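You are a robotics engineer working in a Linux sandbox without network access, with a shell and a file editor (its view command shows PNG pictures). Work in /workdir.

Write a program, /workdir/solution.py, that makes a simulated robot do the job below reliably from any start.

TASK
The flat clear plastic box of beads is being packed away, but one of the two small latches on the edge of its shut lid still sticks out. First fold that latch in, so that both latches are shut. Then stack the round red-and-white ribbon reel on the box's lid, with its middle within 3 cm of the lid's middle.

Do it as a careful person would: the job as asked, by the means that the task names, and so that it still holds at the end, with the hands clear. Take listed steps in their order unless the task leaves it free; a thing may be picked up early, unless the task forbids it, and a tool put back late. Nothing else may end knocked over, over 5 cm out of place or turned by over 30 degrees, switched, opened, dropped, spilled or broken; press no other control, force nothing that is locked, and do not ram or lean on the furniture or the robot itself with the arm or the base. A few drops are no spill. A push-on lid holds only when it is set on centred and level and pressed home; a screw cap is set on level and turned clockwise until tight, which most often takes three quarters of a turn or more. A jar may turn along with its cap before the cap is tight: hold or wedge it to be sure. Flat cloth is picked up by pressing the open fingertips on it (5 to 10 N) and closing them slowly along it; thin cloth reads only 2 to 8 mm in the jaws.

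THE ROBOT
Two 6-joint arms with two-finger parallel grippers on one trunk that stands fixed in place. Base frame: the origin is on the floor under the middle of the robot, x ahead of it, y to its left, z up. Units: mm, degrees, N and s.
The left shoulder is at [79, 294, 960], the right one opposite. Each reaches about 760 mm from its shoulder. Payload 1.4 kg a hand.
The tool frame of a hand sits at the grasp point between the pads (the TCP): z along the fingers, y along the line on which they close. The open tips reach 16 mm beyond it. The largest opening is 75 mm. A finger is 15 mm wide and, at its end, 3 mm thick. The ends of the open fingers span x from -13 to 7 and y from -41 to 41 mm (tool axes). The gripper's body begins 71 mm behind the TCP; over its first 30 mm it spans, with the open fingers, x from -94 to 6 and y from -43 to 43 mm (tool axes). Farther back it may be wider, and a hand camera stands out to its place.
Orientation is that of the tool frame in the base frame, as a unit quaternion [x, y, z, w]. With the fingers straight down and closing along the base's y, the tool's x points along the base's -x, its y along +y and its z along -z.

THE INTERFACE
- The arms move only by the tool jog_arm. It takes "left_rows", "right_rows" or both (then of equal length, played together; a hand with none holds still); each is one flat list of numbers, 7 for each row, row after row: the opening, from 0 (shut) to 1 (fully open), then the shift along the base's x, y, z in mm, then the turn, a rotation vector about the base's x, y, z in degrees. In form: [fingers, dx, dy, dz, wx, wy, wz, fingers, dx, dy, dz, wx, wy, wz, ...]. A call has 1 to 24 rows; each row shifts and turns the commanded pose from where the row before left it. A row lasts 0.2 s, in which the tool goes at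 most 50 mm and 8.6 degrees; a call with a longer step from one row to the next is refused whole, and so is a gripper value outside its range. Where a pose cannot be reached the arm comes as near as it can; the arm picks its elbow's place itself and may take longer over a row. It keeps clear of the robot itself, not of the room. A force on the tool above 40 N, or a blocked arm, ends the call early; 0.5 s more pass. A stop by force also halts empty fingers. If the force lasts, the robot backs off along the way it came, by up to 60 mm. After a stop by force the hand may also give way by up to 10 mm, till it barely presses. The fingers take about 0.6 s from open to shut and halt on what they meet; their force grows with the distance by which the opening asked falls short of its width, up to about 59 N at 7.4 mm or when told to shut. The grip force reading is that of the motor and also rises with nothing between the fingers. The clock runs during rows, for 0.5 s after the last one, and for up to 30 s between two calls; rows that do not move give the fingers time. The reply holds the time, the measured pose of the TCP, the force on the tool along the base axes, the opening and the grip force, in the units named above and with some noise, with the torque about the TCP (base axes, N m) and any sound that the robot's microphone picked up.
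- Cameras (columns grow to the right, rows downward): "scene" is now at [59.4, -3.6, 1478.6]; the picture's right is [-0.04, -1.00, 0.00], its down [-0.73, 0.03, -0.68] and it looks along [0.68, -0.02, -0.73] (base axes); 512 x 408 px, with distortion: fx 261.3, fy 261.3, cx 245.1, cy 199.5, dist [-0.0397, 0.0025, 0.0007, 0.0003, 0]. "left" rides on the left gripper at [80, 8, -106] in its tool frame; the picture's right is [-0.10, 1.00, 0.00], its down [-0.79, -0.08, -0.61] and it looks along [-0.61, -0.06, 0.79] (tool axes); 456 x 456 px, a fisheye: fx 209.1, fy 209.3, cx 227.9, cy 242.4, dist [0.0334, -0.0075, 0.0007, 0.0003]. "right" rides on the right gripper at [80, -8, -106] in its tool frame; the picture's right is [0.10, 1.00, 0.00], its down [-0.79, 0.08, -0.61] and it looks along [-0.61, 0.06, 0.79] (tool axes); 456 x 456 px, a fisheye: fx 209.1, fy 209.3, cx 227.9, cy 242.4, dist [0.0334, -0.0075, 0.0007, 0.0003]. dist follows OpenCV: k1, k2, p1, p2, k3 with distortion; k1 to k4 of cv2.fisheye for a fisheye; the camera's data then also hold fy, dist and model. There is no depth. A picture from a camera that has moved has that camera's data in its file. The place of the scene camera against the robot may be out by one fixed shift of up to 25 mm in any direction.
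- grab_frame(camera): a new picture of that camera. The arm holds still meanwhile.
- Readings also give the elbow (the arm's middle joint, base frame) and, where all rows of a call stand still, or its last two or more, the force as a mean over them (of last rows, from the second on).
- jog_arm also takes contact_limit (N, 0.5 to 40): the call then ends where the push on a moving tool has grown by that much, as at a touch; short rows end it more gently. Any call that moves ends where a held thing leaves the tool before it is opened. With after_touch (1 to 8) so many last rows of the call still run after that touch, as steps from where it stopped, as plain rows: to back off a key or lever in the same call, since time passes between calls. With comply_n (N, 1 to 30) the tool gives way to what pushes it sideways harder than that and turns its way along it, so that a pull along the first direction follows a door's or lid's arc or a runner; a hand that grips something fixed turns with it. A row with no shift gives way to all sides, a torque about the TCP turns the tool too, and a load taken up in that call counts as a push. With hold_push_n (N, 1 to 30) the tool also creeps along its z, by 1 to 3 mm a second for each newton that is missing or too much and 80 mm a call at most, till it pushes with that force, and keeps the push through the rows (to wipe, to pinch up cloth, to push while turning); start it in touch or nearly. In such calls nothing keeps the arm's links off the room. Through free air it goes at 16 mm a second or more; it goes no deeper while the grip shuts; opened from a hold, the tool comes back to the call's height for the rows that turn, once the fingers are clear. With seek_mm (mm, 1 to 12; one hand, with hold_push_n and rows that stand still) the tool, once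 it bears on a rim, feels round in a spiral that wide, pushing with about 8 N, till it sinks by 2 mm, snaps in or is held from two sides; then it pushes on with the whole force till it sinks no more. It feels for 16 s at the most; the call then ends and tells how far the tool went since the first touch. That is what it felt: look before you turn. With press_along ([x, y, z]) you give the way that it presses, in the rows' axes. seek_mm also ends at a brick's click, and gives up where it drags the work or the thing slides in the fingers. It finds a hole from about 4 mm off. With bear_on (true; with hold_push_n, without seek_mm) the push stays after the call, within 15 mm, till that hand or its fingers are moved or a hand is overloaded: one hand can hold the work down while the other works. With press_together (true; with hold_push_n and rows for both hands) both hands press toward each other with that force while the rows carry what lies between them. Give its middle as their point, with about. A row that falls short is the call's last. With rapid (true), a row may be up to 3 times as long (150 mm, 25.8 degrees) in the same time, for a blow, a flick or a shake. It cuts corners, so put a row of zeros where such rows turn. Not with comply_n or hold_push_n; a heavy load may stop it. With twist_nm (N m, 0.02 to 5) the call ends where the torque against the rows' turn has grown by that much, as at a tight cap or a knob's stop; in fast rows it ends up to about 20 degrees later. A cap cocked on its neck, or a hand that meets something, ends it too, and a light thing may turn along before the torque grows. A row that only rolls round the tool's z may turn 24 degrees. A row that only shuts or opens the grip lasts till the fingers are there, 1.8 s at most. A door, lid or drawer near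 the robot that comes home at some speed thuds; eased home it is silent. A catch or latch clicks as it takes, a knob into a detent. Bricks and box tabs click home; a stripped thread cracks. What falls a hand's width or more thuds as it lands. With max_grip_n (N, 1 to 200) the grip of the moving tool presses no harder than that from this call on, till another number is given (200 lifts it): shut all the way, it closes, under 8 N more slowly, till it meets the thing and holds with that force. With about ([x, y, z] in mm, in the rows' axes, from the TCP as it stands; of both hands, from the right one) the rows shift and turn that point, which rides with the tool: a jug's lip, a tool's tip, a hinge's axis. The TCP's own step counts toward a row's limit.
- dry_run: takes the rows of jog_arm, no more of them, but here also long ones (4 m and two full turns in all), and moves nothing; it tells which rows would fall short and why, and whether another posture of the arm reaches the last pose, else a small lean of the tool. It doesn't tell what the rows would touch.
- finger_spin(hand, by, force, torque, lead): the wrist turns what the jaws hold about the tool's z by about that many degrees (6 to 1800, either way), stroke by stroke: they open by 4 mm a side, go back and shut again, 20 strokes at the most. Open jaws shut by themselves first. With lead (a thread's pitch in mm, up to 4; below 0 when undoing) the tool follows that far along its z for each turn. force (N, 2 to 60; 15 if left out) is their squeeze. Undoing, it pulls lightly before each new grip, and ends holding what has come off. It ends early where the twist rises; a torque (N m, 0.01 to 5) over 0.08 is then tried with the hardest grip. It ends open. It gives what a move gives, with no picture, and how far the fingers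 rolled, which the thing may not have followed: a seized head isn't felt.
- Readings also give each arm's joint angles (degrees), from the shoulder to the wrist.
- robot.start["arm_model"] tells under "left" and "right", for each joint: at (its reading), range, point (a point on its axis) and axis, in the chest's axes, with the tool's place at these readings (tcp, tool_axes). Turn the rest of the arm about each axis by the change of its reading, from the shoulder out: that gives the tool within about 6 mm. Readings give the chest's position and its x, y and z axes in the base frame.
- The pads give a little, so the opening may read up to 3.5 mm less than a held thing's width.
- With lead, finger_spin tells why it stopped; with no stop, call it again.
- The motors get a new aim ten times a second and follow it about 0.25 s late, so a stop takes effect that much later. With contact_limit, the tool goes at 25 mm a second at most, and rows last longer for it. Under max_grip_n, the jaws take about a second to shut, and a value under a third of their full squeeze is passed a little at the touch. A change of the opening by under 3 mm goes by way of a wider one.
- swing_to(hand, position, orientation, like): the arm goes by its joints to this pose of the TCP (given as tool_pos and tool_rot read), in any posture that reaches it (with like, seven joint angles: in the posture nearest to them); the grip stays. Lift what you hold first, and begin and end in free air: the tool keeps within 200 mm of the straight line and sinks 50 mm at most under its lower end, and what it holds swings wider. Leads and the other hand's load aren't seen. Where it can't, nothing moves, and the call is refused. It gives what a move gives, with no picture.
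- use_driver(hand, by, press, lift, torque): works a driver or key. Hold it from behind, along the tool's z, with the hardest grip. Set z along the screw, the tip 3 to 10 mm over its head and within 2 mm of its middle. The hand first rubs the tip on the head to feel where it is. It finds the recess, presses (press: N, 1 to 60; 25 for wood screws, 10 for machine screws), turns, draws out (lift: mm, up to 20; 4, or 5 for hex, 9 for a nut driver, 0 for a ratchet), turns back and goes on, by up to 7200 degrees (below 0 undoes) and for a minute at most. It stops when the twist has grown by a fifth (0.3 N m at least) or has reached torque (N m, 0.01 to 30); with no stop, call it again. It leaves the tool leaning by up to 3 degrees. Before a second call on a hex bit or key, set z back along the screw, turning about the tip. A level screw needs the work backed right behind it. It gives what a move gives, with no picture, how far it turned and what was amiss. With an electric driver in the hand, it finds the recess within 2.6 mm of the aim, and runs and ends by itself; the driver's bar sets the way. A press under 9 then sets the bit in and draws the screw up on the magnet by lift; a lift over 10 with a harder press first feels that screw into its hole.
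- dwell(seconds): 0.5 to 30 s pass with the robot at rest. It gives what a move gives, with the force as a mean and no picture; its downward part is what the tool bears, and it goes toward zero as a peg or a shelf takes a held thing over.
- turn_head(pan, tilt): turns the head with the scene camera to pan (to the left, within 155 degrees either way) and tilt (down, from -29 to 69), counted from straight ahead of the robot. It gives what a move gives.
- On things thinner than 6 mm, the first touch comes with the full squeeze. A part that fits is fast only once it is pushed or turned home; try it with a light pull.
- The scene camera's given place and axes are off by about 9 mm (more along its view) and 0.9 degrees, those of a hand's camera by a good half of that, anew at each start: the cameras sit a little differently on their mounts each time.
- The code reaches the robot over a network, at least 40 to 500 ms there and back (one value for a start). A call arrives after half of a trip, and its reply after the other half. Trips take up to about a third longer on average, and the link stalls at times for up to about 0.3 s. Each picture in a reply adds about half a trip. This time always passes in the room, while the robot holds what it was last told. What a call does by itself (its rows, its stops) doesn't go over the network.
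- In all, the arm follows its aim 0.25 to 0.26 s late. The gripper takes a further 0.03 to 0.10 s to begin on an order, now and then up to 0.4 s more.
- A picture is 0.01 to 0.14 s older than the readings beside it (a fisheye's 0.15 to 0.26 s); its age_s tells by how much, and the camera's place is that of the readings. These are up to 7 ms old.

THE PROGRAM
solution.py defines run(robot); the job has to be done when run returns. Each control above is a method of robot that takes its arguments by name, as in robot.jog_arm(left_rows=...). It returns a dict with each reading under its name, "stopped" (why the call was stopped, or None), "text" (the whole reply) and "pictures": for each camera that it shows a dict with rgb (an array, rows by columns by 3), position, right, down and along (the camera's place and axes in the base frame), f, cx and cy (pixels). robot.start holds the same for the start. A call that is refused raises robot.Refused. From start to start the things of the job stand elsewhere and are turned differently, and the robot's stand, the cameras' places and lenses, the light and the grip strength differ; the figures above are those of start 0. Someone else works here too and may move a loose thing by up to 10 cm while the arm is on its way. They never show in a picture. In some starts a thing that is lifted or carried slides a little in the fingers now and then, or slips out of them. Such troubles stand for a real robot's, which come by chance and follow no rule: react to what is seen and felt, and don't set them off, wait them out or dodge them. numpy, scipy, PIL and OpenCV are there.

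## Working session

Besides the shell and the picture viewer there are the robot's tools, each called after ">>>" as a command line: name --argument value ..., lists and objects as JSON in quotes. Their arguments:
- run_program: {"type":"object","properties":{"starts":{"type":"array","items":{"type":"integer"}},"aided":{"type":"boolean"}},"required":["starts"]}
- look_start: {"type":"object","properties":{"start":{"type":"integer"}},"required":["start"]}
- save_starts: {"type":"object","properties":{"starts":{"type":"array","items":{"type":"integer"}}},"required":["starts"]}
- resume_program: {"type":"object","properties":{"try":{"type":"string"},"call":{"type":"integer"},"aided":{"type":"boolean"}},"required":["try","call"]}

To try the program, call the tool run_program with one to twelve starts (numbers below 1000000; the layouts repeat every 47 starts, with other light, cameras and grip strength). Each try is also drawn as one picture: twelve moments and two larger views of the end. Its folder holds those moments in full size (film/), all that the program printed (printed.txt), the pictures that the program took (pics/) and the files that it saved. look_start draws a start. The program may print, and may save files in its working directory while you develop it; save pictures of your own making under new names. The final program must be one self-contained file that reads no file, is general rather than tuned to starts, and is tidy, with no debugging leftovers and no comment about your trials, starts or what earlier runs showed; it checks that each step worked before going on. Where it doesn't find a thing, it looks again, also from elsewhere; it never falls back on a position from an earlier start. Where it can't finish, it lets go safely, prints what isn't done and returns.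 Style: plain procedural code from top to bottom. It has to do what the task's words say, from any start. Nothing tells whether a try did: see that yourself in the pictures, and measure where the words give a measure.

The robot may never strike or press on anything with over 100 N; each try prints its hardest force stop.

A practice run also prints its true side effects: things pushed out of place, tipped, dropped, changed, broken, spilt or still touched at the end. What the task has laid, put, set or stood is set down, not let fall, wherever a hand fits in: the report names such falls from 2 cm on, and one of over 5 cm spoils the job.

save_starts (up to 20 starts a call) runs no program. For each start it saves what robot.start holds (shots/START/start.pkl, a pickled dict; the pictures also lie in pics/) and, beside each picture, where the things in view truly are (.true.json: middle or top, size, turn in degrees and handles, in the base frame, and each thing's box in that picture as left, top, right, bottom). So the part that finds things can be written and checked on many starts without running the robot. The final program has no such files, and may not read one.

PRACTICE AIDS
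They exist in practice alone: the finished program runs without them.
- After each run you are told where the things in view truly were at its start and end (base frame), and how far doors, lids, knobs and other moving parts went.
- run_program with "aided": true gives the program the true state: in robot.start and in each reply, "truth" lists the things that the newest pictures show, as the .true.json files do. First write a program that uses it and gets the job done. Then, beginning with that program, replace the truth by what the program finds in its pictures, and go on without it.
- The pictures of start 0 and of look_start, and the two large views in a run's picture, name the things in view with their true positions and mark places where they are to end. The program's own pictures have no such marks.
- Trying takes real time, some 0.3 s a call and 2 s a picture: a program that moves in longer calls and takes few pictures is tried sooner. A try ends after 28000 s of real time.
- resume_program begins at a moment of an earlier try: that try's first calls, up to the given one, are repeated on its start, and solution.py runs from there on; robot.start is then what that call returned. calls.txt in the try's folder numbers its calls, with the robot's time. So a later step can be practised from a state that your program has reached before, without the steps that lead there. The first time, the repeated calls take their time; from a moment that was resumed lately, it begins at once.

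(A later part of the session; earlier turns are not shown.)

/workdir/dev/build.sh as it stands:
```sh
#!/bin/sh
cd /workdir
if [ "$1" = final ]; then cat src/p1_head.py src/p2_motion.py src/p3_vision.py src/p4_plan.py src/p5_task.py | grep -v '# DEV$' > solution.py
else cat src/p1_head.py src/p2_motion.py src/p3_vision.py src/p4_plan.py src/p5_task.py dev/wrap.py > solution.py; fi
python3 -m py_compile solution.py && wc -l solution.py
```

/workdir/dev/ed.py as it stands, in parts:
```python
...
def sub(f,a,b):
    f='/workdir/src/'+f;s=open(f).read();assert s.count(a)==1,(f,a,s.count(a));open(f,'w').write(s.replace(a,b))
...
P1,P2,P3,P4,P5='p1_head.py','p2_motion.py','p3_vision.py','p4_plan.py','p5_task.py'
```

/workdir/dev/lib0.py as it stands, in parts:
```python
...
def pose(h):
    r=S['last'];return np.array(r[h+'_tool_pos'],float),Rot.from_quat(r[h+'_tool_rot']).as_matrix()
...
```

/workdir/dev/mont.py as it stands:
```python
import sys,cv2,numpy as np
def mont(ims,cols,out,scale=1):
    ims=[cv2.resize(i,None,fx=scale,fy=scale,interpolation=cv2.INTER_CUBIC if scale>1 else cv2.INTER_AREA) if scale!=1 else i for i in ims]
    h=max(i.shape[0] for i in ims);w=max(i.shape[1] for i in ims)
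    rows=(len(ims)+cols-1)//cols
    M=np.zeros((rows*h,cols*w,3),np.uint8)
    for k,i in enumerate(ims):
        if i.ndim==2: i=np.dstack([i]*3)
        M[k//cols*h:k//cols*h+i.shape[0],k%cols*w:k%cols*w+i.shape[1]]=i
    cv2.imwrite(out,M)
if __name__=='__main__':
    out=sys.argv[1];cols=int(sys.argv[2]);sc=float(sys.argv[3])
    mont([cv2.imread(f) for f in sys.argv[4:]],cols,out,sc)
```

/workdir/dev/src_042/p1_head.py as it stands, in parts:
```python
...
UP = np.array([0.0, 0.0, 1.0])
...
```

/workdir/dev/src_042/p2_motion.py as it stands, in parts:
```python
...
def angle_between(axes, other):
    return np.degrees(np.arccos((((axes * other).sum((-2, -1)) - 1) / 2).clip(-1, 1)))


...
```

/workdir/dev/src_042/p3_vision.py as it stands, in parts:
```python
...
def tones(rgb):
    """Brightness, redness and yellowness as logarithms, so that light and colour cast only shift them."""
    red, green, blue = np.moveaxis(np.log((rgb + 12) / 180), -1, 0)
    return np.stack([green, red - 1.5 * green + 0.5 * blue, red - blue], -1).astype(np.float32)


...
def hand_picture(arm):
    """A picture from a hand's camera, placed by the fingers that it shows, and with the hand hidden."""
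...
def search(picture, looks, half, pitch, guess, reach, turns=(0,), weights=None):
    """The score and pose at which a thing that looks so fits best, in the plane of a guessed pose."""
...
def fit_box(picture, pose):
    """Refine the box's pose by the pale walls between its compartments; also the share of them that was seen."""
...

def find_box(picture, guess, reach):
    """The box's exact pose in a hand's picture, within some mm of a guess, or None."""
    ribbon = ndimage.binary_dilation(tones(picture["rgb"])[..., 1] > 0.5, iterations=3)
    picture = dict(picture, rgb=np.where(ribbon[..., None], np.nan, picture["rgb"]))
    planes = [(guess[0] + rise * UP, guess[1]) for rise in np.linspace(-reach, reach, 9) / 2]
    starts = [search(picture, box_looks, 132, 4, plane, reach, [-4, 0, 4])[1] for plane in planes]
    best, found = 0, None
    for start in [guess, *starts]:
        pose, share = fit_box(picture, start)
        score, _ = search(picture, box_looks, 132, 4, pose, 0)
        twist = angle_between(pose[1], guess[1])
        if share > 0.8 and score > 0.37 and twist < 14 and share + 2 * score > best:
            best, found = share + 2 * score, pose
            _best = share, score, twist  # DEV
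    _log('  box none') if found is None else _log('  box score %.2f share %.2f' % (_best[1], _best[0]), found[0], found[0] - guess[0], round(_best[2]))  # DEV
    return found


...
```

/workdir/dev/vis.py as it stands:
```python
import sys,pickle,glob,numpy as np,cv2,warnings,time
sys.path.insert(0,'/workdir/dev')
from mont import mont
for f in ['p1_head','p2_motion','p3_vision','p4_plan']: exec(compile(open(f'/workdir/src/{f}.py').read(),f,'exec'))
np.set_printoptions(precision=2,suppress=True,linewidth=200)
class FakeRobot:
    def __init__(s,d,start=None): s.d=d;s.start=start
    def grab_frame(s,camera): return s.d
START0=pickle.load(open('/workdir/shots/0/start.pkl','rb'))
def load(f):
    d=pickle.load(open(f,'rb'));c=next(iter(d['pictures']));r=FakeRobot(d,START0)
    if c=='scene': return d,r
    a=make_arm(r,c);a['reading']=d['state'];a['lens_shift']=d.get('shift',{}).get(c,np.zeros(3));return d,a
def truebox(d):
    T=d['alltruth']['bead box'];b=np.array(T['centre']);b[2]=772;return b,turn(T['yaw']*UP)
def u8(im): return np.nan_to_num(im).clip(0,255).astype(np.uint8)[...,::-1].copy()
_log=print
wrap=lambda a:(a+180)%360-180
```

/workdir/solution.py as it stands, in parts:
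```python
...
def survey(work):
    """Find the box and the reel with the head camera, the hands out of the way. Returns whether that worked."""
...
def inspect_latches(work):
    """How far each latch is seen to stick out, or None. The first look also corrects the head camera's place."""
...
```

```bash
cd /workdir; grep -n -B8 -A6 "box none" runs/042_start2053/dev.log | cut -c1-220; ls runs/042_start2053 | head -50; ls runs/042_start2053/pics | head -30; cat dev/tb.py
```

```text
10-8 GRAB left shut_latch>inspect_latches>view_box>look>hand_picture
11-  box score 0.78 share 1.00 [619.  155.6 774.3] [3.6 8.6 1.3] 1
12-LATCHES [11.5  5.5] [0. 0.]
13-PUSH (76+64.5j) 1j [  0. -42.  -0.]
14-APPROACH (76+64.5j) 1j 33.33312945284138 right -11.854257036169063
15-9 18.8 l shut_latch>slide_box>push_wall>approach_wall>reach_out>park>travel [303.0, 412.5, 960.8] F [3.0, 0.7, 1.9] o 75.3 0.1 | 70.0 [620.0, 154.0, 760.0] -170.0 [609.0, -97.0, 758.0] 0
16-10 23.4 r shut_latch>slide_box>push_wall>approach_wall>reach_out>travel [550.5, 55.7, 838.9] F [4.4, 1.9, 1.1] o 0.0 37.8 | 70.0 [620.0, 154.0, 760.0] -170.0 [609.0, -97.0, 758.0] 0
17-11 GRAB right shut_latch>slide_box>push_wall>approach_wall>look>hand_picture
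18:  box none
19-12 25.6 r shut_latch>survey>park>travel [546.5, 55.1, 842.8] F [-4.4, -3.0, -2.6] o 0.0 38.0 | 70.0 [620.0, 154.0, 760.0] -170.0 [609.0, -97.0, 758.0] 0
20-13 30.1 r shut_latch>survey>park>travel [297.7, -410.3, 961.8] F [1.5, -0.8, 0.3] o 0.0 38.0 | 70.0 [620.0, 154.0, 760.0] -170.0 [609.0, -97.0, 758.0] 0
21-14 GRAB scene shut_latch>survey
22-SURVEY reel 0.84 box 0.69 [610. -96. 766.] [619.  156.5 773. ] -170
23-PUSH (76+64.5j) 1j [  0. -42.  -0.]
24-APPROACH (76+64.5j) 1j 34.420184076350836 left -3.414602722975958
calls.txt
dev.log
film
film.png
g002_left.pkl
g004_right.pkl
g006_scene.pkl
g008_left.pkl
g011_right.pkl
g014_scene.pkl
g016_left.pkl
g018_left.pkl
g025_scene.pkl
g027_left.pkl
g029_left.pkl
g036_scene.pkl
g038_left.pkl
g040_left.pkl
g042_left.pkl
g049_scene.pkl
g050_scene.pkl
g053_left.pkl
g058_right.pkl
g060_right.pkl
g065_right.pkl
g069_scene.pkl
g072_left.pkl
g074_left.pkl
g076_left.pkl
g085_left.pkl
g091_scene.pkl
pics
printed.txt
solution.py
000_left.json
000_left.png
000_right.json
000_right.png
000_scene.json
000_scene.png
002_left.json
002_left.png
005_right.json
005_right.png
007_scene.json
007_scene.png
010_left.json
010_left.png
014_right.json
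014_right.png
018_scene.json
018_scene.png
021_left.json
021_left.png
023_left.json
023_left.png
032_scene.json
032_scene.png
035_left.json
035_left.png
037_left.json
037_left.png
046_scene.json
046_scene.png
from vis import *
ims=[];V=[]
for s in [0,1,10,3,4,5,6,7,8,9]:
    fs=sorted(glob.glob(f'/workdir/runs/014_start{s}/g*.pkl'));cal={}
    for f in fs[1:]:
        d,a=load(f);hand_picture(a)
        if a['clarity']>cal.get(a['side'],(-2,))[0]: cal[a['side']]=a['clarity'],a['lens_shift']
    for f in fs[1:(2 if s==8 else 4)]:
        d,a=load(f);a['clarity'],a['lens_shift']=cal[a['side']];t0=time.time();p=hand_picture(a);g=truebox(d)
        sc,pose=search(p,box_pattern(),4,(g[0]-6*UP,g[1]),40,(-6,-3,0,3,6),(-.1,-.05,0,.05,.1,.15));pose=pose[0]+6*UP,pose[1]
        sc2,_=search(p,box_pattern(),4,(g[0]-6*UP,g[1]),40,180+np.array((-6,-3,0,3,6)),(-.1,-.05,0,.05,.1,.15))
        pose2,q=fit_box(p,pose)
        print(s,'sc %.2f %.2f q %.2f'%(sc,sc2,q),pose[0]-g[0],pose2[0]-g[0],Rotation.from_matrix(pose2[1]@g[1].T).as_rotvec(degrees=True),round(time.time()-t0,1))
        v=sample(p,lattice(pose2[0]-1*pose2[1][:,2],pose2[1],np.arange(-105,105.1,.7),np.arange(-70,85.1,.7)));im=u8(v)
        for x in(-58.5,-42.5,42.5,58.5):
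            for y in(64.5,76): cv2.circle(im,(round((x+105)/.7),round((y+70)/.7)),1,(0,160,0),-1)
        ims.append(im)
mont(ims,6,'/tmp/a.png')
```

View /workdir/runs/042_start2053/pics/014_right.png

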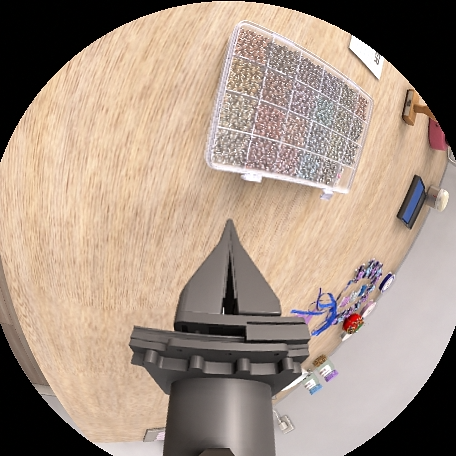

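```bash
cd /workdir/dev; cat > /tmp/t.py <<'EOF'
from vis import *
d,a=load('/workdir/runs/042_start2053/g011_right.pkl');p=hand_picture(a);g=truebox(d);print(a['lens_shift'],g[0])
ribbon = ndimage.binary_dilation(tones(p["rgb"])[..., 1] > 0.5, iterations=3)
p = dict(p, rgb=np.where(ribbon[..., None], np.nan, p["rgb"]))
for reach in 54,70:
  planes = [(g[0] + rise * UP, g[1]) for rise in np.linspace(-reach, reach, 9) / 2]
  for pl in planes:
    s,st=search(p, box_looks, 132, 4, pl, reach, [-4, 0, 4]);pose,share=fit_box(p,st);sc,_=search(p, box_looks, 132, 4, pose, 0)
    print('%.2f'%s,st[0]-g[0],'->',pose[0]-g[0],'share %.2f score %.2f twist %.0f'%(share,sc,angle_between(pose[1],g[1])))
EOF
PYTHONPATH=. python3 /tmp/t.py
```

```text
Traceback (most recent call last):
  File "/tmp/t.py", line 1, in <module>
    from vis import *
  File "/workdir/dev/vis.py", line 1, in <module>
    import sys,pickle,glob,numpy as np,cv2,warnings,time
ModuleNotFoundError: No module named 'cv2'
```

```bash
cd /workdir/dev; cp /tmp/t.py t9.py; python3 t9.py
```

```text
[ 4.4 -1.1 -7.9] [620. 154. 772.]
0.30 [ 49.13  20.85 -27.  ] -> [ 55.6   22.17 -37.85] share 0.77 score 0.29 twist 9
0.34 [ 49.13  20.85 -20.25] -> [ 62.86  30.77 -43.79] share 0.65 score 0.35 twist 26
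0.38 [ 44.49  24.09 -13.5 ] -> [28.71 19.4   1.15] share 0.50 score 0.42 twist 13
0.39 [44.49 24.09 -6.75] -> [ 61.93  36.31 -28.91] share 0.66 score 0.33 twist 6
0.41 [15.3  51.44  0.  ] -> [11.97 47.67  1.13] share 0.47 score 0.42 twist 8
0.46 [19.93 48.19  6.75] -> [23.52 49.77 -0.12] share 0.60 score 0.42 twist 4
0.49 [18.77 31.74 13.5 ] -> [ 1.57 22.42 34.73] share 0.55 score 0.58 twist 7
0.55 [15.53 27.11 20.25] -> [ 1.68 18.87 36.65] share 0.63 score 0.67 twist 6
0.60 [ 7.65 25.72 27.  ] -> [ 1.74 18.93 36.65] share 0.66 score 0.68 twist 6
0.32 [ 64.19  27.57 -35.  ] -> [ 87.63  36.27 -57.73] share 0.68 score 0.29 twist 11
0.36 [ 60.25  26.87 -26.25] -> [ 63.71  30.7  -30.58] share 0.72 score 0.35 twist 9
0.38 [ 25.03  65.34 -17.5 ] -> [ 35.57  80.48 -36.34] share 0.49 score 0.37 twist 13
0.42 [29.67 62.1  -8.75] -> [ 42.06  73.04 -25.51] share 0.68 score 0.40 twist 9
0.44 [22.48 56.77  0.  ] -> [25.53 58.25 -2.76] share 0.49 score 0.43 twist 9
0.47 [19.93 48.19  8.75] -> [20.26 48.37  9.6 ] share 0.51 score 0.48 twist 10
0.52 [15.53 27.11 17.5 ] -> [ 0.91 19.75 35.1 ] share 0.55 score 0.60 twist 6
0.60 [11.59 26.41 26.25] -> [ 2.03 18.51 38.22] share 0.61 score 0.70 twist 5
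0.65 [ 4.41 21.09 35.  ] -> [ 2.52 17.82 40.63] share 1.00 score 0.75 twist 7
```

```bash
cd /workdir/dev; nproc; cat > e9.py <<'EOF'
from ed import *
sub(P3,'np.linspace(-reach, reach, 9) / 2]','np.linspace(-0.75, 0.75, 13) * reach]')
EOF
python3 e9.py
cat > t9.py <<'EOF'
import vis
from vis import *
import multiprocessing as mp
cv2.setNumThreads(1)
vis._log=lambda *a:None
s=open('/workdir/dev/src_042/p3_vision.py').read();i=s.index('def find_box');exec(s[i:s.index('\n\n\ndef ',i)].replace('find_box','old_box'),vis.__dict__)
def one(f):
    d,a=load(f);w=d.get('who','')
    if not any(k in w for k in('view_box','approach_wall','slide_box')) or 'bead box' not in d['alltruth']: return
    p=hand_picture(a);g=truebox(d)
    o,n=vis.old_box(p,g,54),find_box(p,g,54)
    return f,None if o is None else o[0]-g[0],None if n is None else n[0]-g[0]
fs=sorted(glob.glob('/workdir/runs/04[012]*/g*[t].pkl'))
with mp.Pool(4) as P: R=[r for r in P.map(one,fs,4) if r]
print(len(R))
for f,o,n in R:
    if o is None or n is None or np.linalg.norm(o-n)>2: print(f,o,n)
N=np.array([n for _,_,n in R if n is not None]);print(np.percentile(N[:,2],[0,1,5,50,95,99,100]),np.percentile(np.linalg.norm(N[:,:2],axis=1),[50,95,99,100]))
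EOF
time OMP_NUM_THREADS=1 OPENBLAS_NUM_THREADS=1 timeout 560 python3 t9.py
```

```text
2
246
/workdir/runs/042_start2053/g011_right.pkl None [ 2.74 17.94 40.41]
[-22.18 -20.99  -6.76   4.94  19.06  25.49  40.41] [ 7.16 15.45 20.08 26.98]
real	5m28.686s
user	10m32.867s
sys	0m9.261s
```

```bash
cd /workdir; dev/build.sh final; rm -rf dev/src_043; cp -r src dev/src_043; grep -nE "_log|DEV|truth|open\(|pickle" solution.py; awk 'length>120' solution.py; python3 -m pyflakes solution.py 2>&1 | head; md5sum solution.py
```

```text
1050 solution.py
python3.13: No module named pyflakes
1774b0e3f0dd091c57f2bf58a08ce6fb  solution.py
```

>>> run_program --starts '[3009,3016,3021,3028,3036,3043,3044,3045,3046,3047,3048,3049]'

```text
start 3009: the program ran to its end; ended at 137 s after 62 calls; force stops 0; side effects: none; picture: runs/043_start3009/film.png
truly, at the start (base frame, mm): ribbon reel middle [726.0, 4.0, 758.0], turned -137.0 degrees; bead box middle [543.0, 149.0, 760.0], turned 131.0 degrees; bead box lid middle [544.0, 150.0, 772.0], turned to -0.0 degrees (shut 0.0, open 184.0)
truly, at the end (base frame, mm): left bead box latch middle [526.0, 68.0, 767.0], turned to -0.0 degrees (shut 0.0, open 70.0); ribbon reel middle [550.0, 151.0, 781.0], turned -136.0 degrees; bead box middle [543.0, 149.0, 760.0], turned 131.0 degrees; right bead box latch middle [460.0, 144.0, 767.0], turned to -0.0 degrees (shut 0.0, open 70.0); bead box lid middle [544.0, 150.0, 772.0], turned to -0.0 degrees (shut 0.0, open 184.0)
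truly, parts that move: bead box lid turns from 0 (shut) to 184 (open) degrees: -0 at the start, -0 to -0 on the way, -0 at the end; left bead box latch turns from 0 (shut) to 70 (open) degrees: 70 at the start, -0 to 70 on the way, -0 at the end; right bead box latch turns from 0 (shut) to 70 (open) degrees: -0 at the start, -0 to -0 on the way, -0 at the end; felt flower turns from 0 (shut) to 55 (open) degrees: 0.2 at the start, 0.2 to 0.2 on the way, 0.2 at the end

start 3016: the program ran to its end; ended at 277 s after 120 calls; force stops 0; side effects: none; picture: runs/043_start3016/film.png
truly, at the start (base frame, mm): ribbon reel middle [673.0, -75.0, 758.0], turned -105.0 degrees; bead box middle [573.0, 190.0, 760.0], turned -108.0 degrees; bead box lid middle [572.0, 190.0, 772.0], turned to -0.0 degrees (shut 0.0, open 184.0); index card middle [730.0, 350.0, 751.0], turned -85.0 degrees
truly, at the end (base frame, mm): ribbon reel middle [587.0, 199.0, 781.0], turned -85.0 degrees; bead box middle [583.0, 198.0, 760.0], turned -107.0 degrees; bead box lid middle [582.0, 199.0, 772.0], turned to -0.0 degrees (shut 0.0, open 184.0)
truly, parts that move: bead box lid turns from 0 (shut) to 184 (open) degrees: -0 at the start, -0 to 0.1 on the way, -0 at the end; left bead box latch turns from 0 (shut) to 70 (open) degrees: 70 at the start, 0 to 70 on the way, -0 at the end; right bead box latch turns from 0 (shut) to 70 (open) degrees: -0 at the start, -0 to -0 on the way, -0 at the end; glue pot switch turns from 12 (shut) to -12 (open) degrees: 12 at the start, 12 to 12 on the way, 12 at the end; felt flower turns from 0 (shut) to 55 (open) degrees: 0.2 at the start, 0.2 to 0.2 on the way, 0.2 at the end; kitchen scale tare button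 slides from 0 (shut) to 2 (open) mm: -0 at the start, -0 to -0 on the way, -0 at the end; winder crank turns from 0 (shut) to 360 (open) degrees: 0 at the start, 0 to 0 on the way, 0 at the end

start 3021: the program ran to its end; ended at 102 s after 47 calls; force stops 0; side effects: none; picture: runs/043_start3021/film.png
truly, at the start (base frame, mm): ribbon reel middle [552.0, -130.0, 758.0], turned 94.0 degrees; bead box middle [740.0, 101.0, 760.0], turned 27.0 degrees; tailor's chalk middle [711.0, -368.0, 753.0], turned -70.0 degrees
truly, at the end (base frame, mm): left bead box latch middle [665.0, 137.0, 767.0], turned to -0.0 degrees (shut 0.0, open 70.0); ribbon reel middle [724.0, 98.0, 781.0], turned 117.0 degrees; bead box middle [740.0, 101.0, 760.0], turned 27.0 degrees
truly, parts that move: bead box lid turns from 0 (shut) to 184 (open) degrees: -0 at the start, -0 to -0 on the way, -0 at the end; glue pot switch turns from 12 (shut) to -12 (open) degrees: 12 at the start, 12 to 12 on the way, 12 at the end; felt flower turns from 0 (shut) to 55 (open) degrees: 0.2 at the start, 0.2 to 0.2 on the way, 0.2 at the end; felt flower turns from 0 (shut) to 55 (open) degrees: 0 at the start, 0 to 0 on the way, 0 at the end; left bead box latch turns from 0 (shut) to 70 (open) degrees: 70 at the start, 0 to 70 on the way, -0 at the end; right bead box latch turns from 0 (shut) to 70 (open) degrees: -0 at the start, -0 to -0 on the way, -0 at the end; crackle bead turns from 0 (shut) to 55 (open) degrees: -0 at the start, -0 to -0 on the way, -0 at the end; felt flower turns from 0 (shut) to 55 (open) degrees: 0.2 at the start, 0.2 to 0.2 on the way, 0.2 at the end

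start 3028: the program ran to its end; ended at 331 s after 130 calls; force stops 0; side effects: none; picture: runs/043_start3028/film.png
truly, at the start (base frame, mm): ribbon reel middle [696.0, -204.0, 758.0], turned -99.0 degrees; bead box middle [728.0, -2.0, 760.0], turned 93.0 degrees
truly, at the end (base frame, mm): left bead box latch middle [666.0, -57.0, 767.0], turned to -0.0 degrees (shut 0.0, open 70.0); ribbon reel middle [751.0, 2.0, 781.0], turned -84.0 degrees; bead box middle [729.0, -2.0, 760.0], turned 94.0 degrees; winder crank middle [604.0, 695.0, 802.0], turned to 0.0 degrees (shut 0.0, open 360.0)
truly, parts that move: winder crank turns from 0 (shut) to 360 (open) degrees: 0 at the start, 0 to 0 on the way, 0 at the end; left bead box latch turns from 0 (shut) to 70 (open) degrees: 70 at the start, -0 to 70 on the way, -0 at the end; right bead box latch turns from 0 (shut) to 70 (open) degrees: -0 at the start, -0 to -0 on the way, -0 at the end; bead box lid turns from 0 (shut) to 184 (open) degrees: -0 at the start, -0 to -0 on the way, -0 at the end; felt flower turns from 0 (shut) to 55 (open) degrees: 0.2 at the start, 0.2 to 0.2 on the way, 0.2 at the end; felt flower turns from 0 (shut) to 55 (open) degrees: 0 at the start, 0 to 0 on the way, 0 at the end; felt flower turns from 0 (shut) to 55 (open) degrees: 0.2 at the start, 0.2 to 0.2 on the way, 0.2 at the end; winder spool turns from 0 (shut) to 360 (open) degrees: 0 at the start, 0 to 0 on the way, 0 at the end

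start 3036: the program ran to its end; ended at 107 s after 43 calls; force stops 0; side effects: none; picture: runs/043_start3036/film.png
truly, at the start (base frame, mm): ribbon reel middle [537.0, -242.0, 758.0], turned 23.0 degrees; bead box middle [609.0, 79.0, 760.0], turned 178.0 degrees; bead box lid middle [609.0, 80.0, 772.0], turned to -0.0 degrees (shut 0.0, open 184.0); tailor's chalk middle [661.0, -368.0, 753.0], turned -70.0 degrees; index card middle [680.0, 350.0, 751.0], turned -85.0 degrees
truly, at the end (base frame, mm): left bead box latch middle [658.0, 12.0, 767.0], turned to -0.0 degrees (shut 0.0, open 70.0); ribbon reel middle [615.0, 88.0, 781.0], turned 53.0 degrees; bead box middle [609.0, 79.0, 760.0], turned 178.0 degrees; tailor's chalk middle [661.0, -368.0, 753.0], turned -70.0 degrees; index card middle [680.0, 350.0, 751.0], turned -85.0 degrees; winder crank middle [554.0, 745.0, 802.0], turned to 0.0 degrees (shut 0.0, open 360.0)
truly, parts that move: bead box lid turns from 0 (shut) to 184 (open) degrees: -0 at the start, -0 to -0 on the way, -0 at the end; winder crank turns from 0 (shut) to 360 (open) degrees: 0 at the start, 0 to 0 on the way, 0 at the end; left bead box latch turns from 0 (shut) to 70 (open) degrees: 70 at the start, -0 to 70 on the way, -0 at the end; right bead box latch turns from 0 (shut) to 70 (open) degrees: -0 at the start, -0 to -0 on the way, -0 at the end; felt flower turns from 0 (shut) to 55 (open) degrees: 0.2 at the start, 0.2 to 0.2 on the way, 0.2 at the end; felt flower turns from 0 (shut) to 55 (open) degrees: 0 at the start, 0 to 0 on the way, 0 at the end; felt flower turns from 0 (shut) to 55 (open) degrees: 0.2 at the start, 0.2 to 0.2 on the way, 0.2 at the end

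start 3043: the program ran to its end; ended at 92 s after 43 calls; force stops 0; side effects: none; picture: runs/043_start3043/film.png
truly, at the start (base frame, mm): ribbon reel middle [411.0, -153.0, 758.0], turned 96.0 degrees; bead box middle [636.0, 44.0, 760.0], turned -35.0 degrees; bead box lid middle [636.0, 43.0, 772.0], turned to -0.0 degrees (shut 0.0, open 184.0); index card middle [680.0, 300.0, 751.0], turned -85.0 degrees
truly, at the end (base frame, mm): left bead box latch middle [633.0, 127.0, 767.0], turned to 0.0 degrees (shut 0.0, open 70.0); ribbon reel middle [638.0, 41.0, 781.0], turned 125.0 degrees; bead box middle [636.0, 44.0, 760.0], turned -35.0 degrees; tailor's chalk middle [661.0, -418.0, 753.0], turned -70.0 degrees; index card middle [680.0, 300.0, 751.0], turned -85.0 degrees
truly, parts that move: bead box lid turns from 0 (shut) to 184 (open) degrees: -0 at the start, -0 to -0 on the way, -0 at the end; winder crank turns from 0 (shut) to 360 (open) degrees: 0 at the start, 0 to 0 on the way, 0 at the end; glue pot switch turns from 12 (shut) to -12 (open) degrees: 12 at the start, 12 to 12 on the way, 12 at the end; felt flower turns from 0 (shut) to 55 (open) degrees: 0.2 at the start, 0.2 to 0.2 on the way, 0.2 at the end; felt flower turns from 0 (shut) to 55 (open) degrees: 0 at the start, 0 to 0 on the way, 0 at the end; left bead box latch turns from 0 (shut) to 70 (open) degrees: 70 at the start, 0 to 70 on the way, 0 at the end; right bead box latch turns from 0 (shut) to 70 (open) degrees: -0 at the start, -0 to -0 on the way, -0 at the end; felt flower turns from 0 (shut) to 55 (open) degrees: 0.2 at the start, 0.2 to 0.2 on the way, 0.2 at the end

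start 3044: the program ran to its end; ended at 91 s after 44 calls; force stops 0; side effects: none; picture: runs/043_start3044/film.png
truly, at the start (base frame, mm): ribbon reel middle [471.0, -259.0, 758.0], turned -157.0 degrees; bead box middle [688.0, -7.0, 760.0], turned -2.0 degrees; bead box lid middle [688.0, -7.0, 772.0], turned to -0.0 degrees (shut 0.0, open 184.0); index card middle [730.0, 300.0, 751.0], turned -85.0 degrees
truly, at the end (base frame, mm): left bead box latch middle [640.0, 61.0, 767.0], turned to 0.0 degrees (shut 0.0, open 70.0); ribbon reel middle [693.0, -3.0, 781.0], turned -137.0 degrees; bead box middle [688.0, -7.0, 760.0], turned -2.0 degrees; winder crank middle [604.0, 695.0, 802.0], turned to 0.0 degrees (shut 0.0, open 360.0)
truly, parts that move: bead box lid turns from 0 (shut) to 184 (open) degrees: -0 at the start, -0 to -0 on the way, -0 at the end; winder crank turns from 0 (shut) to 360 (open) degrees: 0 at the start, 0 to 0 on the way, 0 at the end; left bead box latch turns from 0 (shut) to 70 (open) degrees: 70 at the start, 0 to 70 on the way, 0 at the end; felt flower turns from 0 (shut) to 55 (open) degrees: 0.2 at the start, 0.2 to 0.2 on the way, 0.2 at the end; felt flower turns from 0 (shut) to 55 (open) degrees: 0.2 at the start, 0.2 to 0.2 on the way, 0.2 at the end; felt flower turns from 0 (shut) to 55 (open) degrees: 0 at the start, 0 to 0 on the way, 0 at the end; right bead box latch turns from 0 (shut) to 70 (open) degrees: -0 at the start, -0 to -0 on the way, -0 at the end; crackle bead turns from 0 (shut) to 55 (open) degrees: -0 at the start, -0 to -0 on the way, -0 at the end

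start 3045: the program ran to its end; ended at 101 s after 46 calls; force stops 0; side effects: none; picture: runs/043_start3045/film.png
truly, at the start (base frame, mm): left bead box latch middle [465.0, 19.0, 772.0], turned to 70.0 degrees (shut 0.0, open 70.0); ribbon reel middle [556.0, -162.0, 758.0], turned -179.0 degrees; bead box middle [499.0, 98.0, 760.0], turned 121.0 degrees; right bead box latch middle [416.0, 107.0, 767.0], turned to -0.0 degrees (shut 0.0, open 70.0); bead box lid middle [499.0, 98.0, 772.0], turned to -0.0 degrees (shut 0.0, open 184.0); elastic cord hank middle [503.0, 10.0, 755.0], turned 145.0 degrees; tailor's chalk middle [711.0, -368.0, 753.0], turned -70.0 degrees
truly, at the end (base frame, mm): left bead box latch middle [468.0, 20.0, 767.0], turned to 0.0 degrees (shut 0.0, open 70.0); ribbon reel middle [504.0, 102.0, 781.0], turned -152.0 degrees; bead box middle [499.0, 98.0, 760.0], turned 121.0 degrees; right bead box latch middle [416.0, 107.0, 767.0], turned to -0.0 degrees (shut 0.0, open 70.0); bead box lid middle [499.0, 98.0, 772.0], turned to -0.0 degrees (shut 0.0, open 184.0)
truly, parts that move: left bead box latch turns from 0 (shut) to 70 (open) degrees: 70 at the start, 0 to 70 on the way, 0 at the end; right bead box latch turns from 0 (shut) to 70 (open) degrees: -0 at the start, -0 to -0 on the way, -0 at the end; bead box lid turns from 0 (shut) to 184 (open) degrees: -0 at the start, -0 to -0 on the way, -0 at the end

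start 3046: the program ran to its end; ended at 170 s after 77 calls; force stops 0; side effects: none; picture: runs/043_start3046/film.png
truly, at the start (base frame, mm): ribbon reel middle [613.0, -162.0, 758.0], turned 125.0 degrees; bead box middle [647.0, 56.0, 760.0], turned -58.0 degrees; bead box lid middle [647.0, 56.0, 772.0], turned to -0.0 degrees (shut 0.0, open 184.0)
truly, at the end (base frame, mm): left bead box latch middle [667.0, 131.0, 767.0], turned to -0.0 degrees (shut 0.0, open 70.0); ribbon reel middle [652.0, 55.0, 781.0], turned 142.0 degrees; bead box middle [647.0, 50.0, 760.0], turned -51.0 degrees
truly, parts that move: bead box lid turns from 0 (shut) to 184 (open) degrees: -0 at the start, -0 to -0 on the way, -0 at the end; felt flower turns from 0 (shut) to 55 (open) degrees: 0.2 at the start, 0.2 to 0.2 on the way, 0.2 at the end; left bead box latch turns from 0 (shut) to 70 (open) degrees: 70 at the start, -0 to 70 on the way, -0 at the end; right bead box latch turns from 0 (shut) to 70 (open) degrees: -0 at the start, -0 to -0 on the way, -0 at the end; crackle bead turns from 0 (shut) to 55 (open) degrees: -0 at the start, -0 to -0 on the way, -0 at the end; glue pot switch turns from 12 (shut) to -12 (open) degrees: 12 at the start, 12 to 12 on the way, 12 at the end; kitchen scale tare button slides from 0 (shut) to 2 (open) mm: -0 at the start, -0 to -0 on the way, -0 at the end; felt flower turns from 0 (shut) to 55 (open) degrees: 0.2 at the start, 0.2 to 0.2 on the way, 0.2 at the end

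start 3047: the program ran to its end; ended at 212 s after 94 calls; force stops 0; side effects: none; picture: runs/043_start3047/film.png
truly, at the start (base frame, mm): ribbon reel middle [594.0, -145.0, 758.0], turned -24.0 degrees; bead box middle [583.0, 159.0, 760.0], turned -124.0 degrees; bead box lid middle [583.0, 160.0, 772.0], turned to -0.0 degrees (shut 0.0, open 184.0); index card middle [680.0, 350.0, 751.0], turned -85.0 degrees
truly, at the end (base frame, mm): left bead box latch middle [656.0, 161.0, 767.0], turned to -0.0 degrees (shut 0.0, open 70.0); ribbon reel middle [575.0, 169.0, 781.0], turned 1.0 degrees; bead box middle [573.0, 159.0, 760.0], turned -126.0 degrees; bead box lid middle [572.0, 159.0, 772.0], turned to -0.0 degrees (shut 0.0, open 184.0); tailor's chalk middle [661.0, -368.0, 753.0], turned -70.0 degrees; index card middle [680.0, 350.0, 751.0], turned -85.0 degrees
truly, parts that move: bead box lid turns from 0 (shut) to 184 (open) degrees: -0 at the start, -0 to 0.2 on the way, -0 at the end; winder crank turns from 0 (shut) to 360 (open) degrees: 0 at the start, 0 to 0 on the way, 0 at the end; left bead box latch turns from 0 (shut) to 70 (open) degrees: 70 at the start, -0 to 70 on the way, -0 at the end; right bead box latch turns from 0 (shut) to 70 (open) degrees: -0 at the start, -0 to -0 on the way, -0 at the end; glue pot switch turns from 12 (shut) to -12 (open) degrees: 12 at the start, 12 to 12 on the way, 12 at the end; felt flower turns from 0 (shut) to 55 (open) degrees: 0.2 at the start, 0.2 to 0.2 on the way, 0.2 at the end; crackle bead turns from 0 (shut) to 55 (open) degrees: -0 at the start, -0 to -0 on the way, -0 at the end; kitchen scale tare button slides from 0 (shut) to 2 (open) mm: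 -0 at the start, -0 to -0 on the way, -0 at the end

start 3048: the program ran to its end; ended at 113 s after 55 calls; force stops 0; side effects: none; picture: runs/043_start3048/film.png
truly, at the start (base frame, mm): ribbon reel middle [508.0, -142.0, 758.0], turned -151.0 degrees; bead box middle [624.0, 68.0, 760.0], turned 144.0 degrees; bead box lid middle [625.0, 68.0, 772.0], turned to -0.0 degrees (shut 0.0, open 184.0); tailor's chalk middle [711.0, -368.0, 753.0], turned -70.0 degrees
truly, at the end (base frame, mm): left bead box latch middle [627.0, -15.0, 767.0], turned to 0.0 degrees (shut 0.0, open 70.0); ribbon reel middle [631.0, 75.0, 781.0], turned -140.0 degrees; bead box middle [625.0, 68.0, 760.0], turned 144.0 degrees
truly, parts that move: bead box lid turns from 0 (shut) to 184 (open) degrees: -0 at the start, -0 to -0 on the way, -0 at the end; left bead box latch turns from 0 (shut) to 70 (open) degrees: 70 at the start, 0 to 70 on the way, 0 at the end; right bead box latch turns from 0 (shut) to 70 (open) degrees: -0 at the start, -0 to -0 on the way, -0 at the end; felt flower turns from 0 (shut) to 55 (open) degrees: 0.2 at the start, 0.2 to 0.2 on the way, 0.2 at the end

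start 3049: the program ran to its end; ended at 91 s after 50 calls; force stops 0; side effects: none; picture: runs/043_start3049/film.png
truly, at the start (base frame, mm): ribbon reel middle [392.0, -119.0, 758.0], turned 55.0 degrees; bead box middle [445.0, 193.0, 760.0], turned -14.0 degrees; elastic cord hank middle [380.0, 253.0, 755.0], turned 10.0 degrees; bead box lid middle [444.0, 193.0, 772.0], turned to -0.0 degrees (shut 0.0, open 184.0); index card middle [680.0, 350.0, 751.0], turned -85.0 degrees
truly, at the end (base frame, mm): left bead box latch middle [412.0, 270.0, 767.0], turned to 0.0 degrees (shut 0.0, open 70.0); ribbon reel middle [447.0, 191.0, 781.0], turned 63.0 degrees; bead box middle [445.0, 193.0, 760.0], turned -14.0 degrees; elastic cord hank middle [380.0, 253.0, 755.0], turned 11.0 degrees; bead box lid middle [444.0, 193.0, 772.0], turned to -0.0 degrees (shut 0.0, open 184.0); right bead box latch middle [510.0, 245.0, 767.0], turned to -0.0 degrees (shut 0.0, open 70.0); tailor's chalk middle [661.0, -368.0, 753.0], turned -70.0 degrees; index card middle [680.0, 350.0, 751.0], turned -85.0 degrees
truly, parts that move: bead box lid turns from 0 (shut) to 184 (open) degrees: -0 at the start, -0 to -0 on the way, -0 at the end; left bead box latch turns from 0 (shut) to 70 (open) degrees: 70 at the start, 0 to 70 on the way, 0 at the end; right bead box latch turns from 0 (shut) to 70 (open) degrees: -0 at the start, -0 to -0 on the way, -0 at the end; kitchen scale tare button slides from 0 (shut) to 2 (open) mm: -0 at the start, -0 to -0 on the way, -0 at the end
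```

```bash
cd /workdir; for d in runs/043_*; do echo "$d: $(cat $d/printed.txt)"; done; cut -c1-170 runs/043_start3028/calls.txt | sed -n 1,135p | awk '{print substr($0,1,110)}' | grep -n "grab" | awk '{printf "%s | ", $0}' | cut -c1-3000
```

```text
runs/043_start3009: 
runs/043_start3016: 
runs/043_start3021: 
runs/043_start3028: 
runs/043_start3036: 
runs/043_start3043: 
runs/043_start3044: 
runs/043_start3045: 
runs/043_start3046: 
runs/043_start3047: 
runs/043_start3048: 
runs/043_start3049: 
2:2 3.6 s grab_frame | 4:4 6.6 s grab_frame | 6:6 8.7 s grab_frame | 9:9 19.4 s grab_frame | 13:13 35.3 s grab_frame | 15:15 38.6 s grab_frame | 25:25 55.1 s grab_frame | 28:28 65.7 s grab_frame | 33:33 86.2 s grab_frame | 35:35 93.2 s grab_frame | 37:37 98.1 s grab_frame | 47:47 115.1 s grab_frame | 52:52 128.9 s grab_frame | 54:54 135.7 s grab_frame | 56:56 140.4 s grab_frame | 61:61 151.5 s grab_frame | 65:65 162.7 s grab_frame | 68:68 171.7 s grab_frame | 70:70 176.5 s grab_frame | 75:75 187.2 s grab_frame | 78:78 196.3 s grab_frame | 81:81 204.9 s grab_frame | 83:83 210.2 s grab_frame | 88:88 221.2 s grab_frame | 91:91 230.1 s grab_frame | 94:94 238.4 s grab_frame | 96:96 243.3 s grab_frame | 101:101 254.0 s grab_frame | 104:104 262.7 s grab_frame | 107:107 272.0 s grab_frame | 109:109 276.8 s grab_frame | 114:114 288.2 s grab_frame | 117:117 297.7 s grab_frame | 120:120 306.5 s grab_frame | 122:122 311.5 s grab_frame | 127:127 322.3 s grab_frame | 130:130 330.7 s grab_frame | 
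```

View /workdir/runs/043_start3028/film.png

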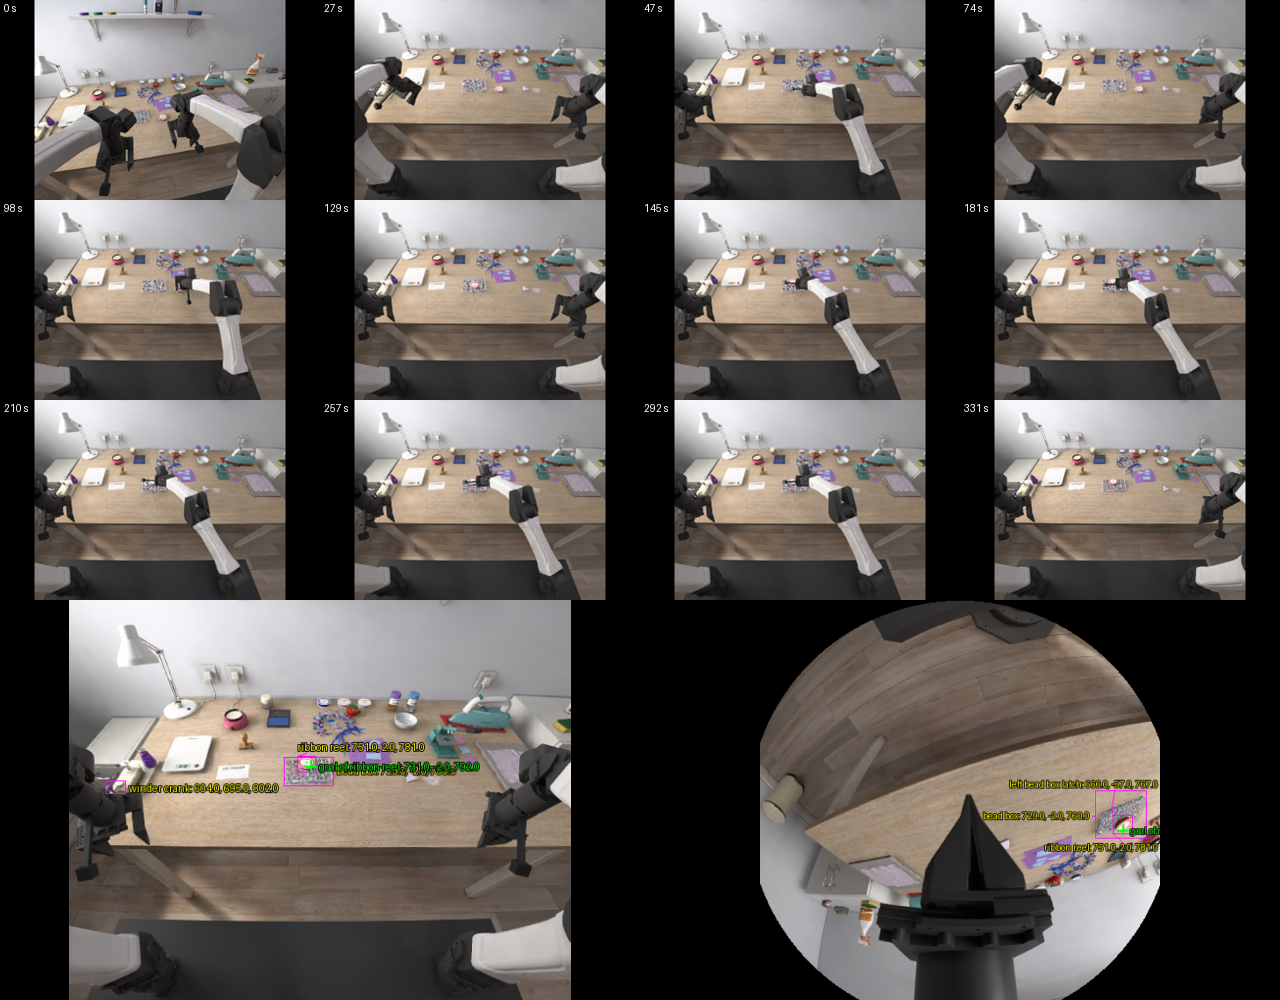

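```bash
cd /workdir; cp solution.py dev/final_043.py; dev/build.sh
```

```text
1111 solution.py
```

>>> run_program --starts '[3028]' --aided true

```text
start 3028: the program ran to its end; ended at 123 s after 46 calls; force stops 0; side effects: none; picture: runs/044_start3028/film.png
truly, at the start (base frame, mm): ribbon reel middle [696.0, -204.0, 758.0], turned -99.0 degrees; bead box middle [728.0, -2.0, 760.0], turned 93.0 degrees
truly, at the end (base frame, mm): left bead box latch middle [666.0, -57.0, 767.0], turned to -0.0 degrees (shut 0.0, open 70.0); ribbon reel middle [715.0, -8.0, 781.0], turned -84.0 degrees; bead box middle [729.0, -2.0, 760.0], turned 94.0 degrees; winder crank middle [604.0, 695.0, 802.0], turned to 0.0 degrees (shut 0.0, open 360.0)
truly, parts that move: winder crank turns from 0 (shut) to 360 (open) degrees: 0 at the start, 0 to 0 on the way, 0 at the end; left bead box latch turns from 0 (shut) to 70 (open) degrees: 70 at the start, -0 to 70 on the way, -0 at the end; right bead box latch turns from 0 (shut) to 70 (open) degrees: -0 at the start, -0 to -0 on the way, -0 at the end; bead box lid turns from 0 (shut) to 184 (open) degrees: -0 at the start, -0 to -0 on the way, -0 at the end; felt flower turns from 0 (shut) to 55 (open) degrees: 0.2 at the start, 0.2 to 0.2 on the way, 0.2 at the end; felt flower turns from 0 (shut) to 55 (open) degrees: 0 at the start, 0 to 0 on the way, 0 at the end; felt flower turns from 0 (shut) to 55 (open) degrees: 0.2 at the start, 0.2 to 0.2 on the way, 0.2 at the end; winder spool turns from 0 (shut) to 360 (open) degrees: 0 at the start, 0 to 0 on the way, 0 at the end
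```

```bash
cd /workdir; cat dev/wrap.py; sed -n 45,66p runs/043_start3028/calls.txt | cut -c1-200; ls runs/043_start3028/pics | grep png | tr '\n' ' '; cat runs/043_start3028/pics/007_scene.json; tail -8 runs/044_start3028/dev.log | cut -c1-200
cat >> solution.py <<'EOF'

def shut_latch(work):
    return survey(work) and (inspect_latches(work), True)[1]
EOF
```

```text
# ======== development wrapper
import pickle as _pk, time as _time, traceback as _tb, sys as _sys
_run = run
_D = {'truth': {}, 'n': 0}
def _log(*a):
    with open('dev.log', 'a') as f: print(*a, file=f)
class _Proxy:
    def __init__(s, r):
        s.r = r; s.start = r.start; s.Refused = r.Refused; s.last = r.start; s.k = 0; s.note(r.start)
    def note(s, r):
        for t in r.get('truth') or []: _D['truth'][t['name']] = t
        if 'left_tool_pos' in r: s.last = r
    def __getattr__(s, name):
        fn = getattr(s.r, name)
        def call(**kw):
            r = fn(**kw); s.note(r); s.k += 1; T = _D['truth']
            who = '>'.join(f.name for f in _tb.extract_stack()[:-1] if f.filename == __file__ and f.name not in ('run', 'jog', 'move', 'take_picture'))
            if name == 'grab_frame':
                d = dict(r); d['state'] = {k: v for k, v in s.last.items() if k not in ('pictures', 'truth')}
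                d['alltruth'] = {k: v for k, v in T.items() if 'bead box' in k or 'reel' in k}; d['who'] = who; d.pop('truth', None)
                d['shift'] = {a['side']: a['lens_shift'].copy() for a in _D.get('arms', [])}
                _pk.dump(d, open('g%03d_%s.pkl' % (s.k, kw['camera']), 'wb'))
                _log(s.k, 'GRAB', kw['camera'], who)
            elif name == 'jog_arm':
                h = 'left' if 'left_rows' in kw else 'right'
                extra = [k[:40] + ':' + str(v)[:90] for k, v in r.items() if k not in ('stopped', 'text', 'time', 'truth', 'pictures') and not k.startswith(('left_', 'right_', 'chest', 'head', 'left joints', 'right joints'))]
                g = lambda n, k: T.get(n, {}).get(k)
                _log(s.k, r['time'], h[0], who, r[h + '_tool_pos'], 'F', r[h + '_ft_force'], 'o', r[h + '_opening'], r[h + '_grasp_force'], *extra,
                     *(['|', g('left bead box latch', 'now'), g('bead box', 'centre'), g('bead box', 'yaw'), g('ribbon reel', 'centre'), g('ribbon reel', 'tilt')] if T else []))
            return r
        return call
_make_arm = make_arm
def make_arm(robot, side):
    a = _make_arm(robot, side); _D.setdefault('arms', []).append(a); return a
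def run(robot):
    np.set_printoptions(precision=1, suppress=True, linewidth=200)
    _run(_Proxy(robot))
45 111.6 s jog_arm
46 114.7 s jog_arm
47 115.1 s grab_frame
48 119.3 s jog_arm
49 121.0 s jog_arm
50 123.7 s jog_arm
51 128.6 s jog_arm
52 128.9 s grab_frame
53 135.3 s jog_arm
54 135.7 s grab_frame
55 140.1 s jog_arm
56 140.4 s grab_frame
57 145.1 s jog_arm
58 147.0 s jog_arm
59 149.2 s jog_arm
60 151.2 s jog_arm
61 151.5 s grab_frame
62 155.5 s jog_arm
63 161.1 s jog_arm
64 162.4 s jog_arm
65 162.7 s grab_frame
66 169.9 s jog_arm
000_left.png 000_right.png 000_scene.png 002_left.png 005_right.png 007_scene.png 011_left.png 017_right.png 019_right.png 032_scene.png 036_left.png 043_right.png 046_right.png 048_right.png 061_right.png 068_scene.png 070_right.png 073_right.png 079_right.png 084_scene.png 088_right.png 090_right.png 096_right.png 100_scene.png 103_right.png 106_right.png 112_right.png 115_scene.png 118_right.png 121_right.png 126_right.png 130_scene.png 133_right.png 135_right.png 141_right.png 145_scene.png 148_right.png 150_right.png 156_right.png 159_scene.png {"position": [52.3, -0.1, 1469.6], "right": [-0.0001, -1.0, 0.0], "down": [-0.7883, 0.0001, -0.6152], "along": [0.6152, -0.0001, -0.7883], "f": 244.6, "cx": 245.1, "cy": 199.5, "fy": 244.6, "dist": [-0.0397, 0.0025, 0.0007, 0.0003, 0], "model": "radial", "age_s": 0.036}42 112.9 r stack_reel>carry_reel [706.7, -8.8, 804.3] F [5.8, 2.7, 2.0] o 70.6 26.6 | -0.0 [729.0, -2.0, 760.0] 94.0 [714.0, -8.0, 789.0] 12
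  set down [4.  1.6 4.6]
43 115.2 r stack_reel>carry_reel>let_go>set_grip [707.5, -7.8, 805.6] F [3.9, 2.0, 0.2] o 75.1 0.1 | -0.0 [729.0, -2.0, 760.0] 94.0 [715.0, -8.0, 781.0] 0
44 117.9 r stack_reel>carry_reel>let_go [694.2, -15.3, 845.7] F [-8.5, -4.0, -1.4] o 75.1 0.0 | -0.0 [729.0, -2.0, 760.0] 94.0 [715.0, -8.0, 781.0] 0
45 122.7 r stack_reel>survey>park>travel [300.0, -409.4, 961.8] F [2.5, -0.8, -0.1] o 75.1 0.0 | -0.0 [729.0, -2.0, 760.0] 94.0 [715.0, -8.0, 781.0] 0
46 GRAB scene stack_reel>survey
SURVEY reel 0.69 box 0.72 [736. -12. 766.] [727.4  -4.9 773. ] 94
STACK True [14.   7.2 -0. ]
```

>>> resume_program --try "043_start3028" --call 52 --aided true

```text
start 3028: the program ran to its end; ended at 358 s after 87 calls; force stops 0; side effects: none; picture: runs/045_start3028/film.png
truly, at the start (base frame, mm): ribbon reel middle [696.0, -204.0, 758.0], turned -99.0 degrees; bead box middle [728.0, -2.0, 760.0], turned 93.0 degrees
truly, at the end (base frame, mm): left bead box latch middle [668.0, -56.0, 767.0], turned to -0.0 degrees (shut 0.0, open 70.0); ribbon reel middle [752.0, 1.0, 781.0], turned -83.0 degrees; bead box middle [731.0, -1.0, 760.0], turned 94.0 degrees
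truly, parts that move: winder crank turns from 0 (shut) to 360 (open) degrees: 0 at the start, 0 to 0 on the way, 0 at the end; bead box lid turns from 0 (shut) to 184 (open) degrees: -0 at the start, -0 to -0 on the way, -0 at the end; felt flower turns from 0 (shut) to 55 (open) degrees: 0.2 at the start, 0.2 to 0.2 on the way, 0.2 at the end; felt flower turns from 0 (shut) to 55 (open) degrees: 0 at the start, 0 to 0 on the way, 0 at the end; winder spool turns from 0 (shut) to 360 (open) degrees: 0 at the start, 0 to 0 on the way, 0 at the end; felt flower turns from 0 (shut) to 55 (open) degrees: 0 at the start, 0 to 0 on the way, 0 at the end; left bead box latch turns from 0 (shut) to 70 (open) degrees: -0 at the start, -0 to -0 on the way, -0 at the end; right bead box latch turns from 0 (shut) to 70 (open) degrees: -0 at the start, -0 to -0 on the way, -0 at the end
```

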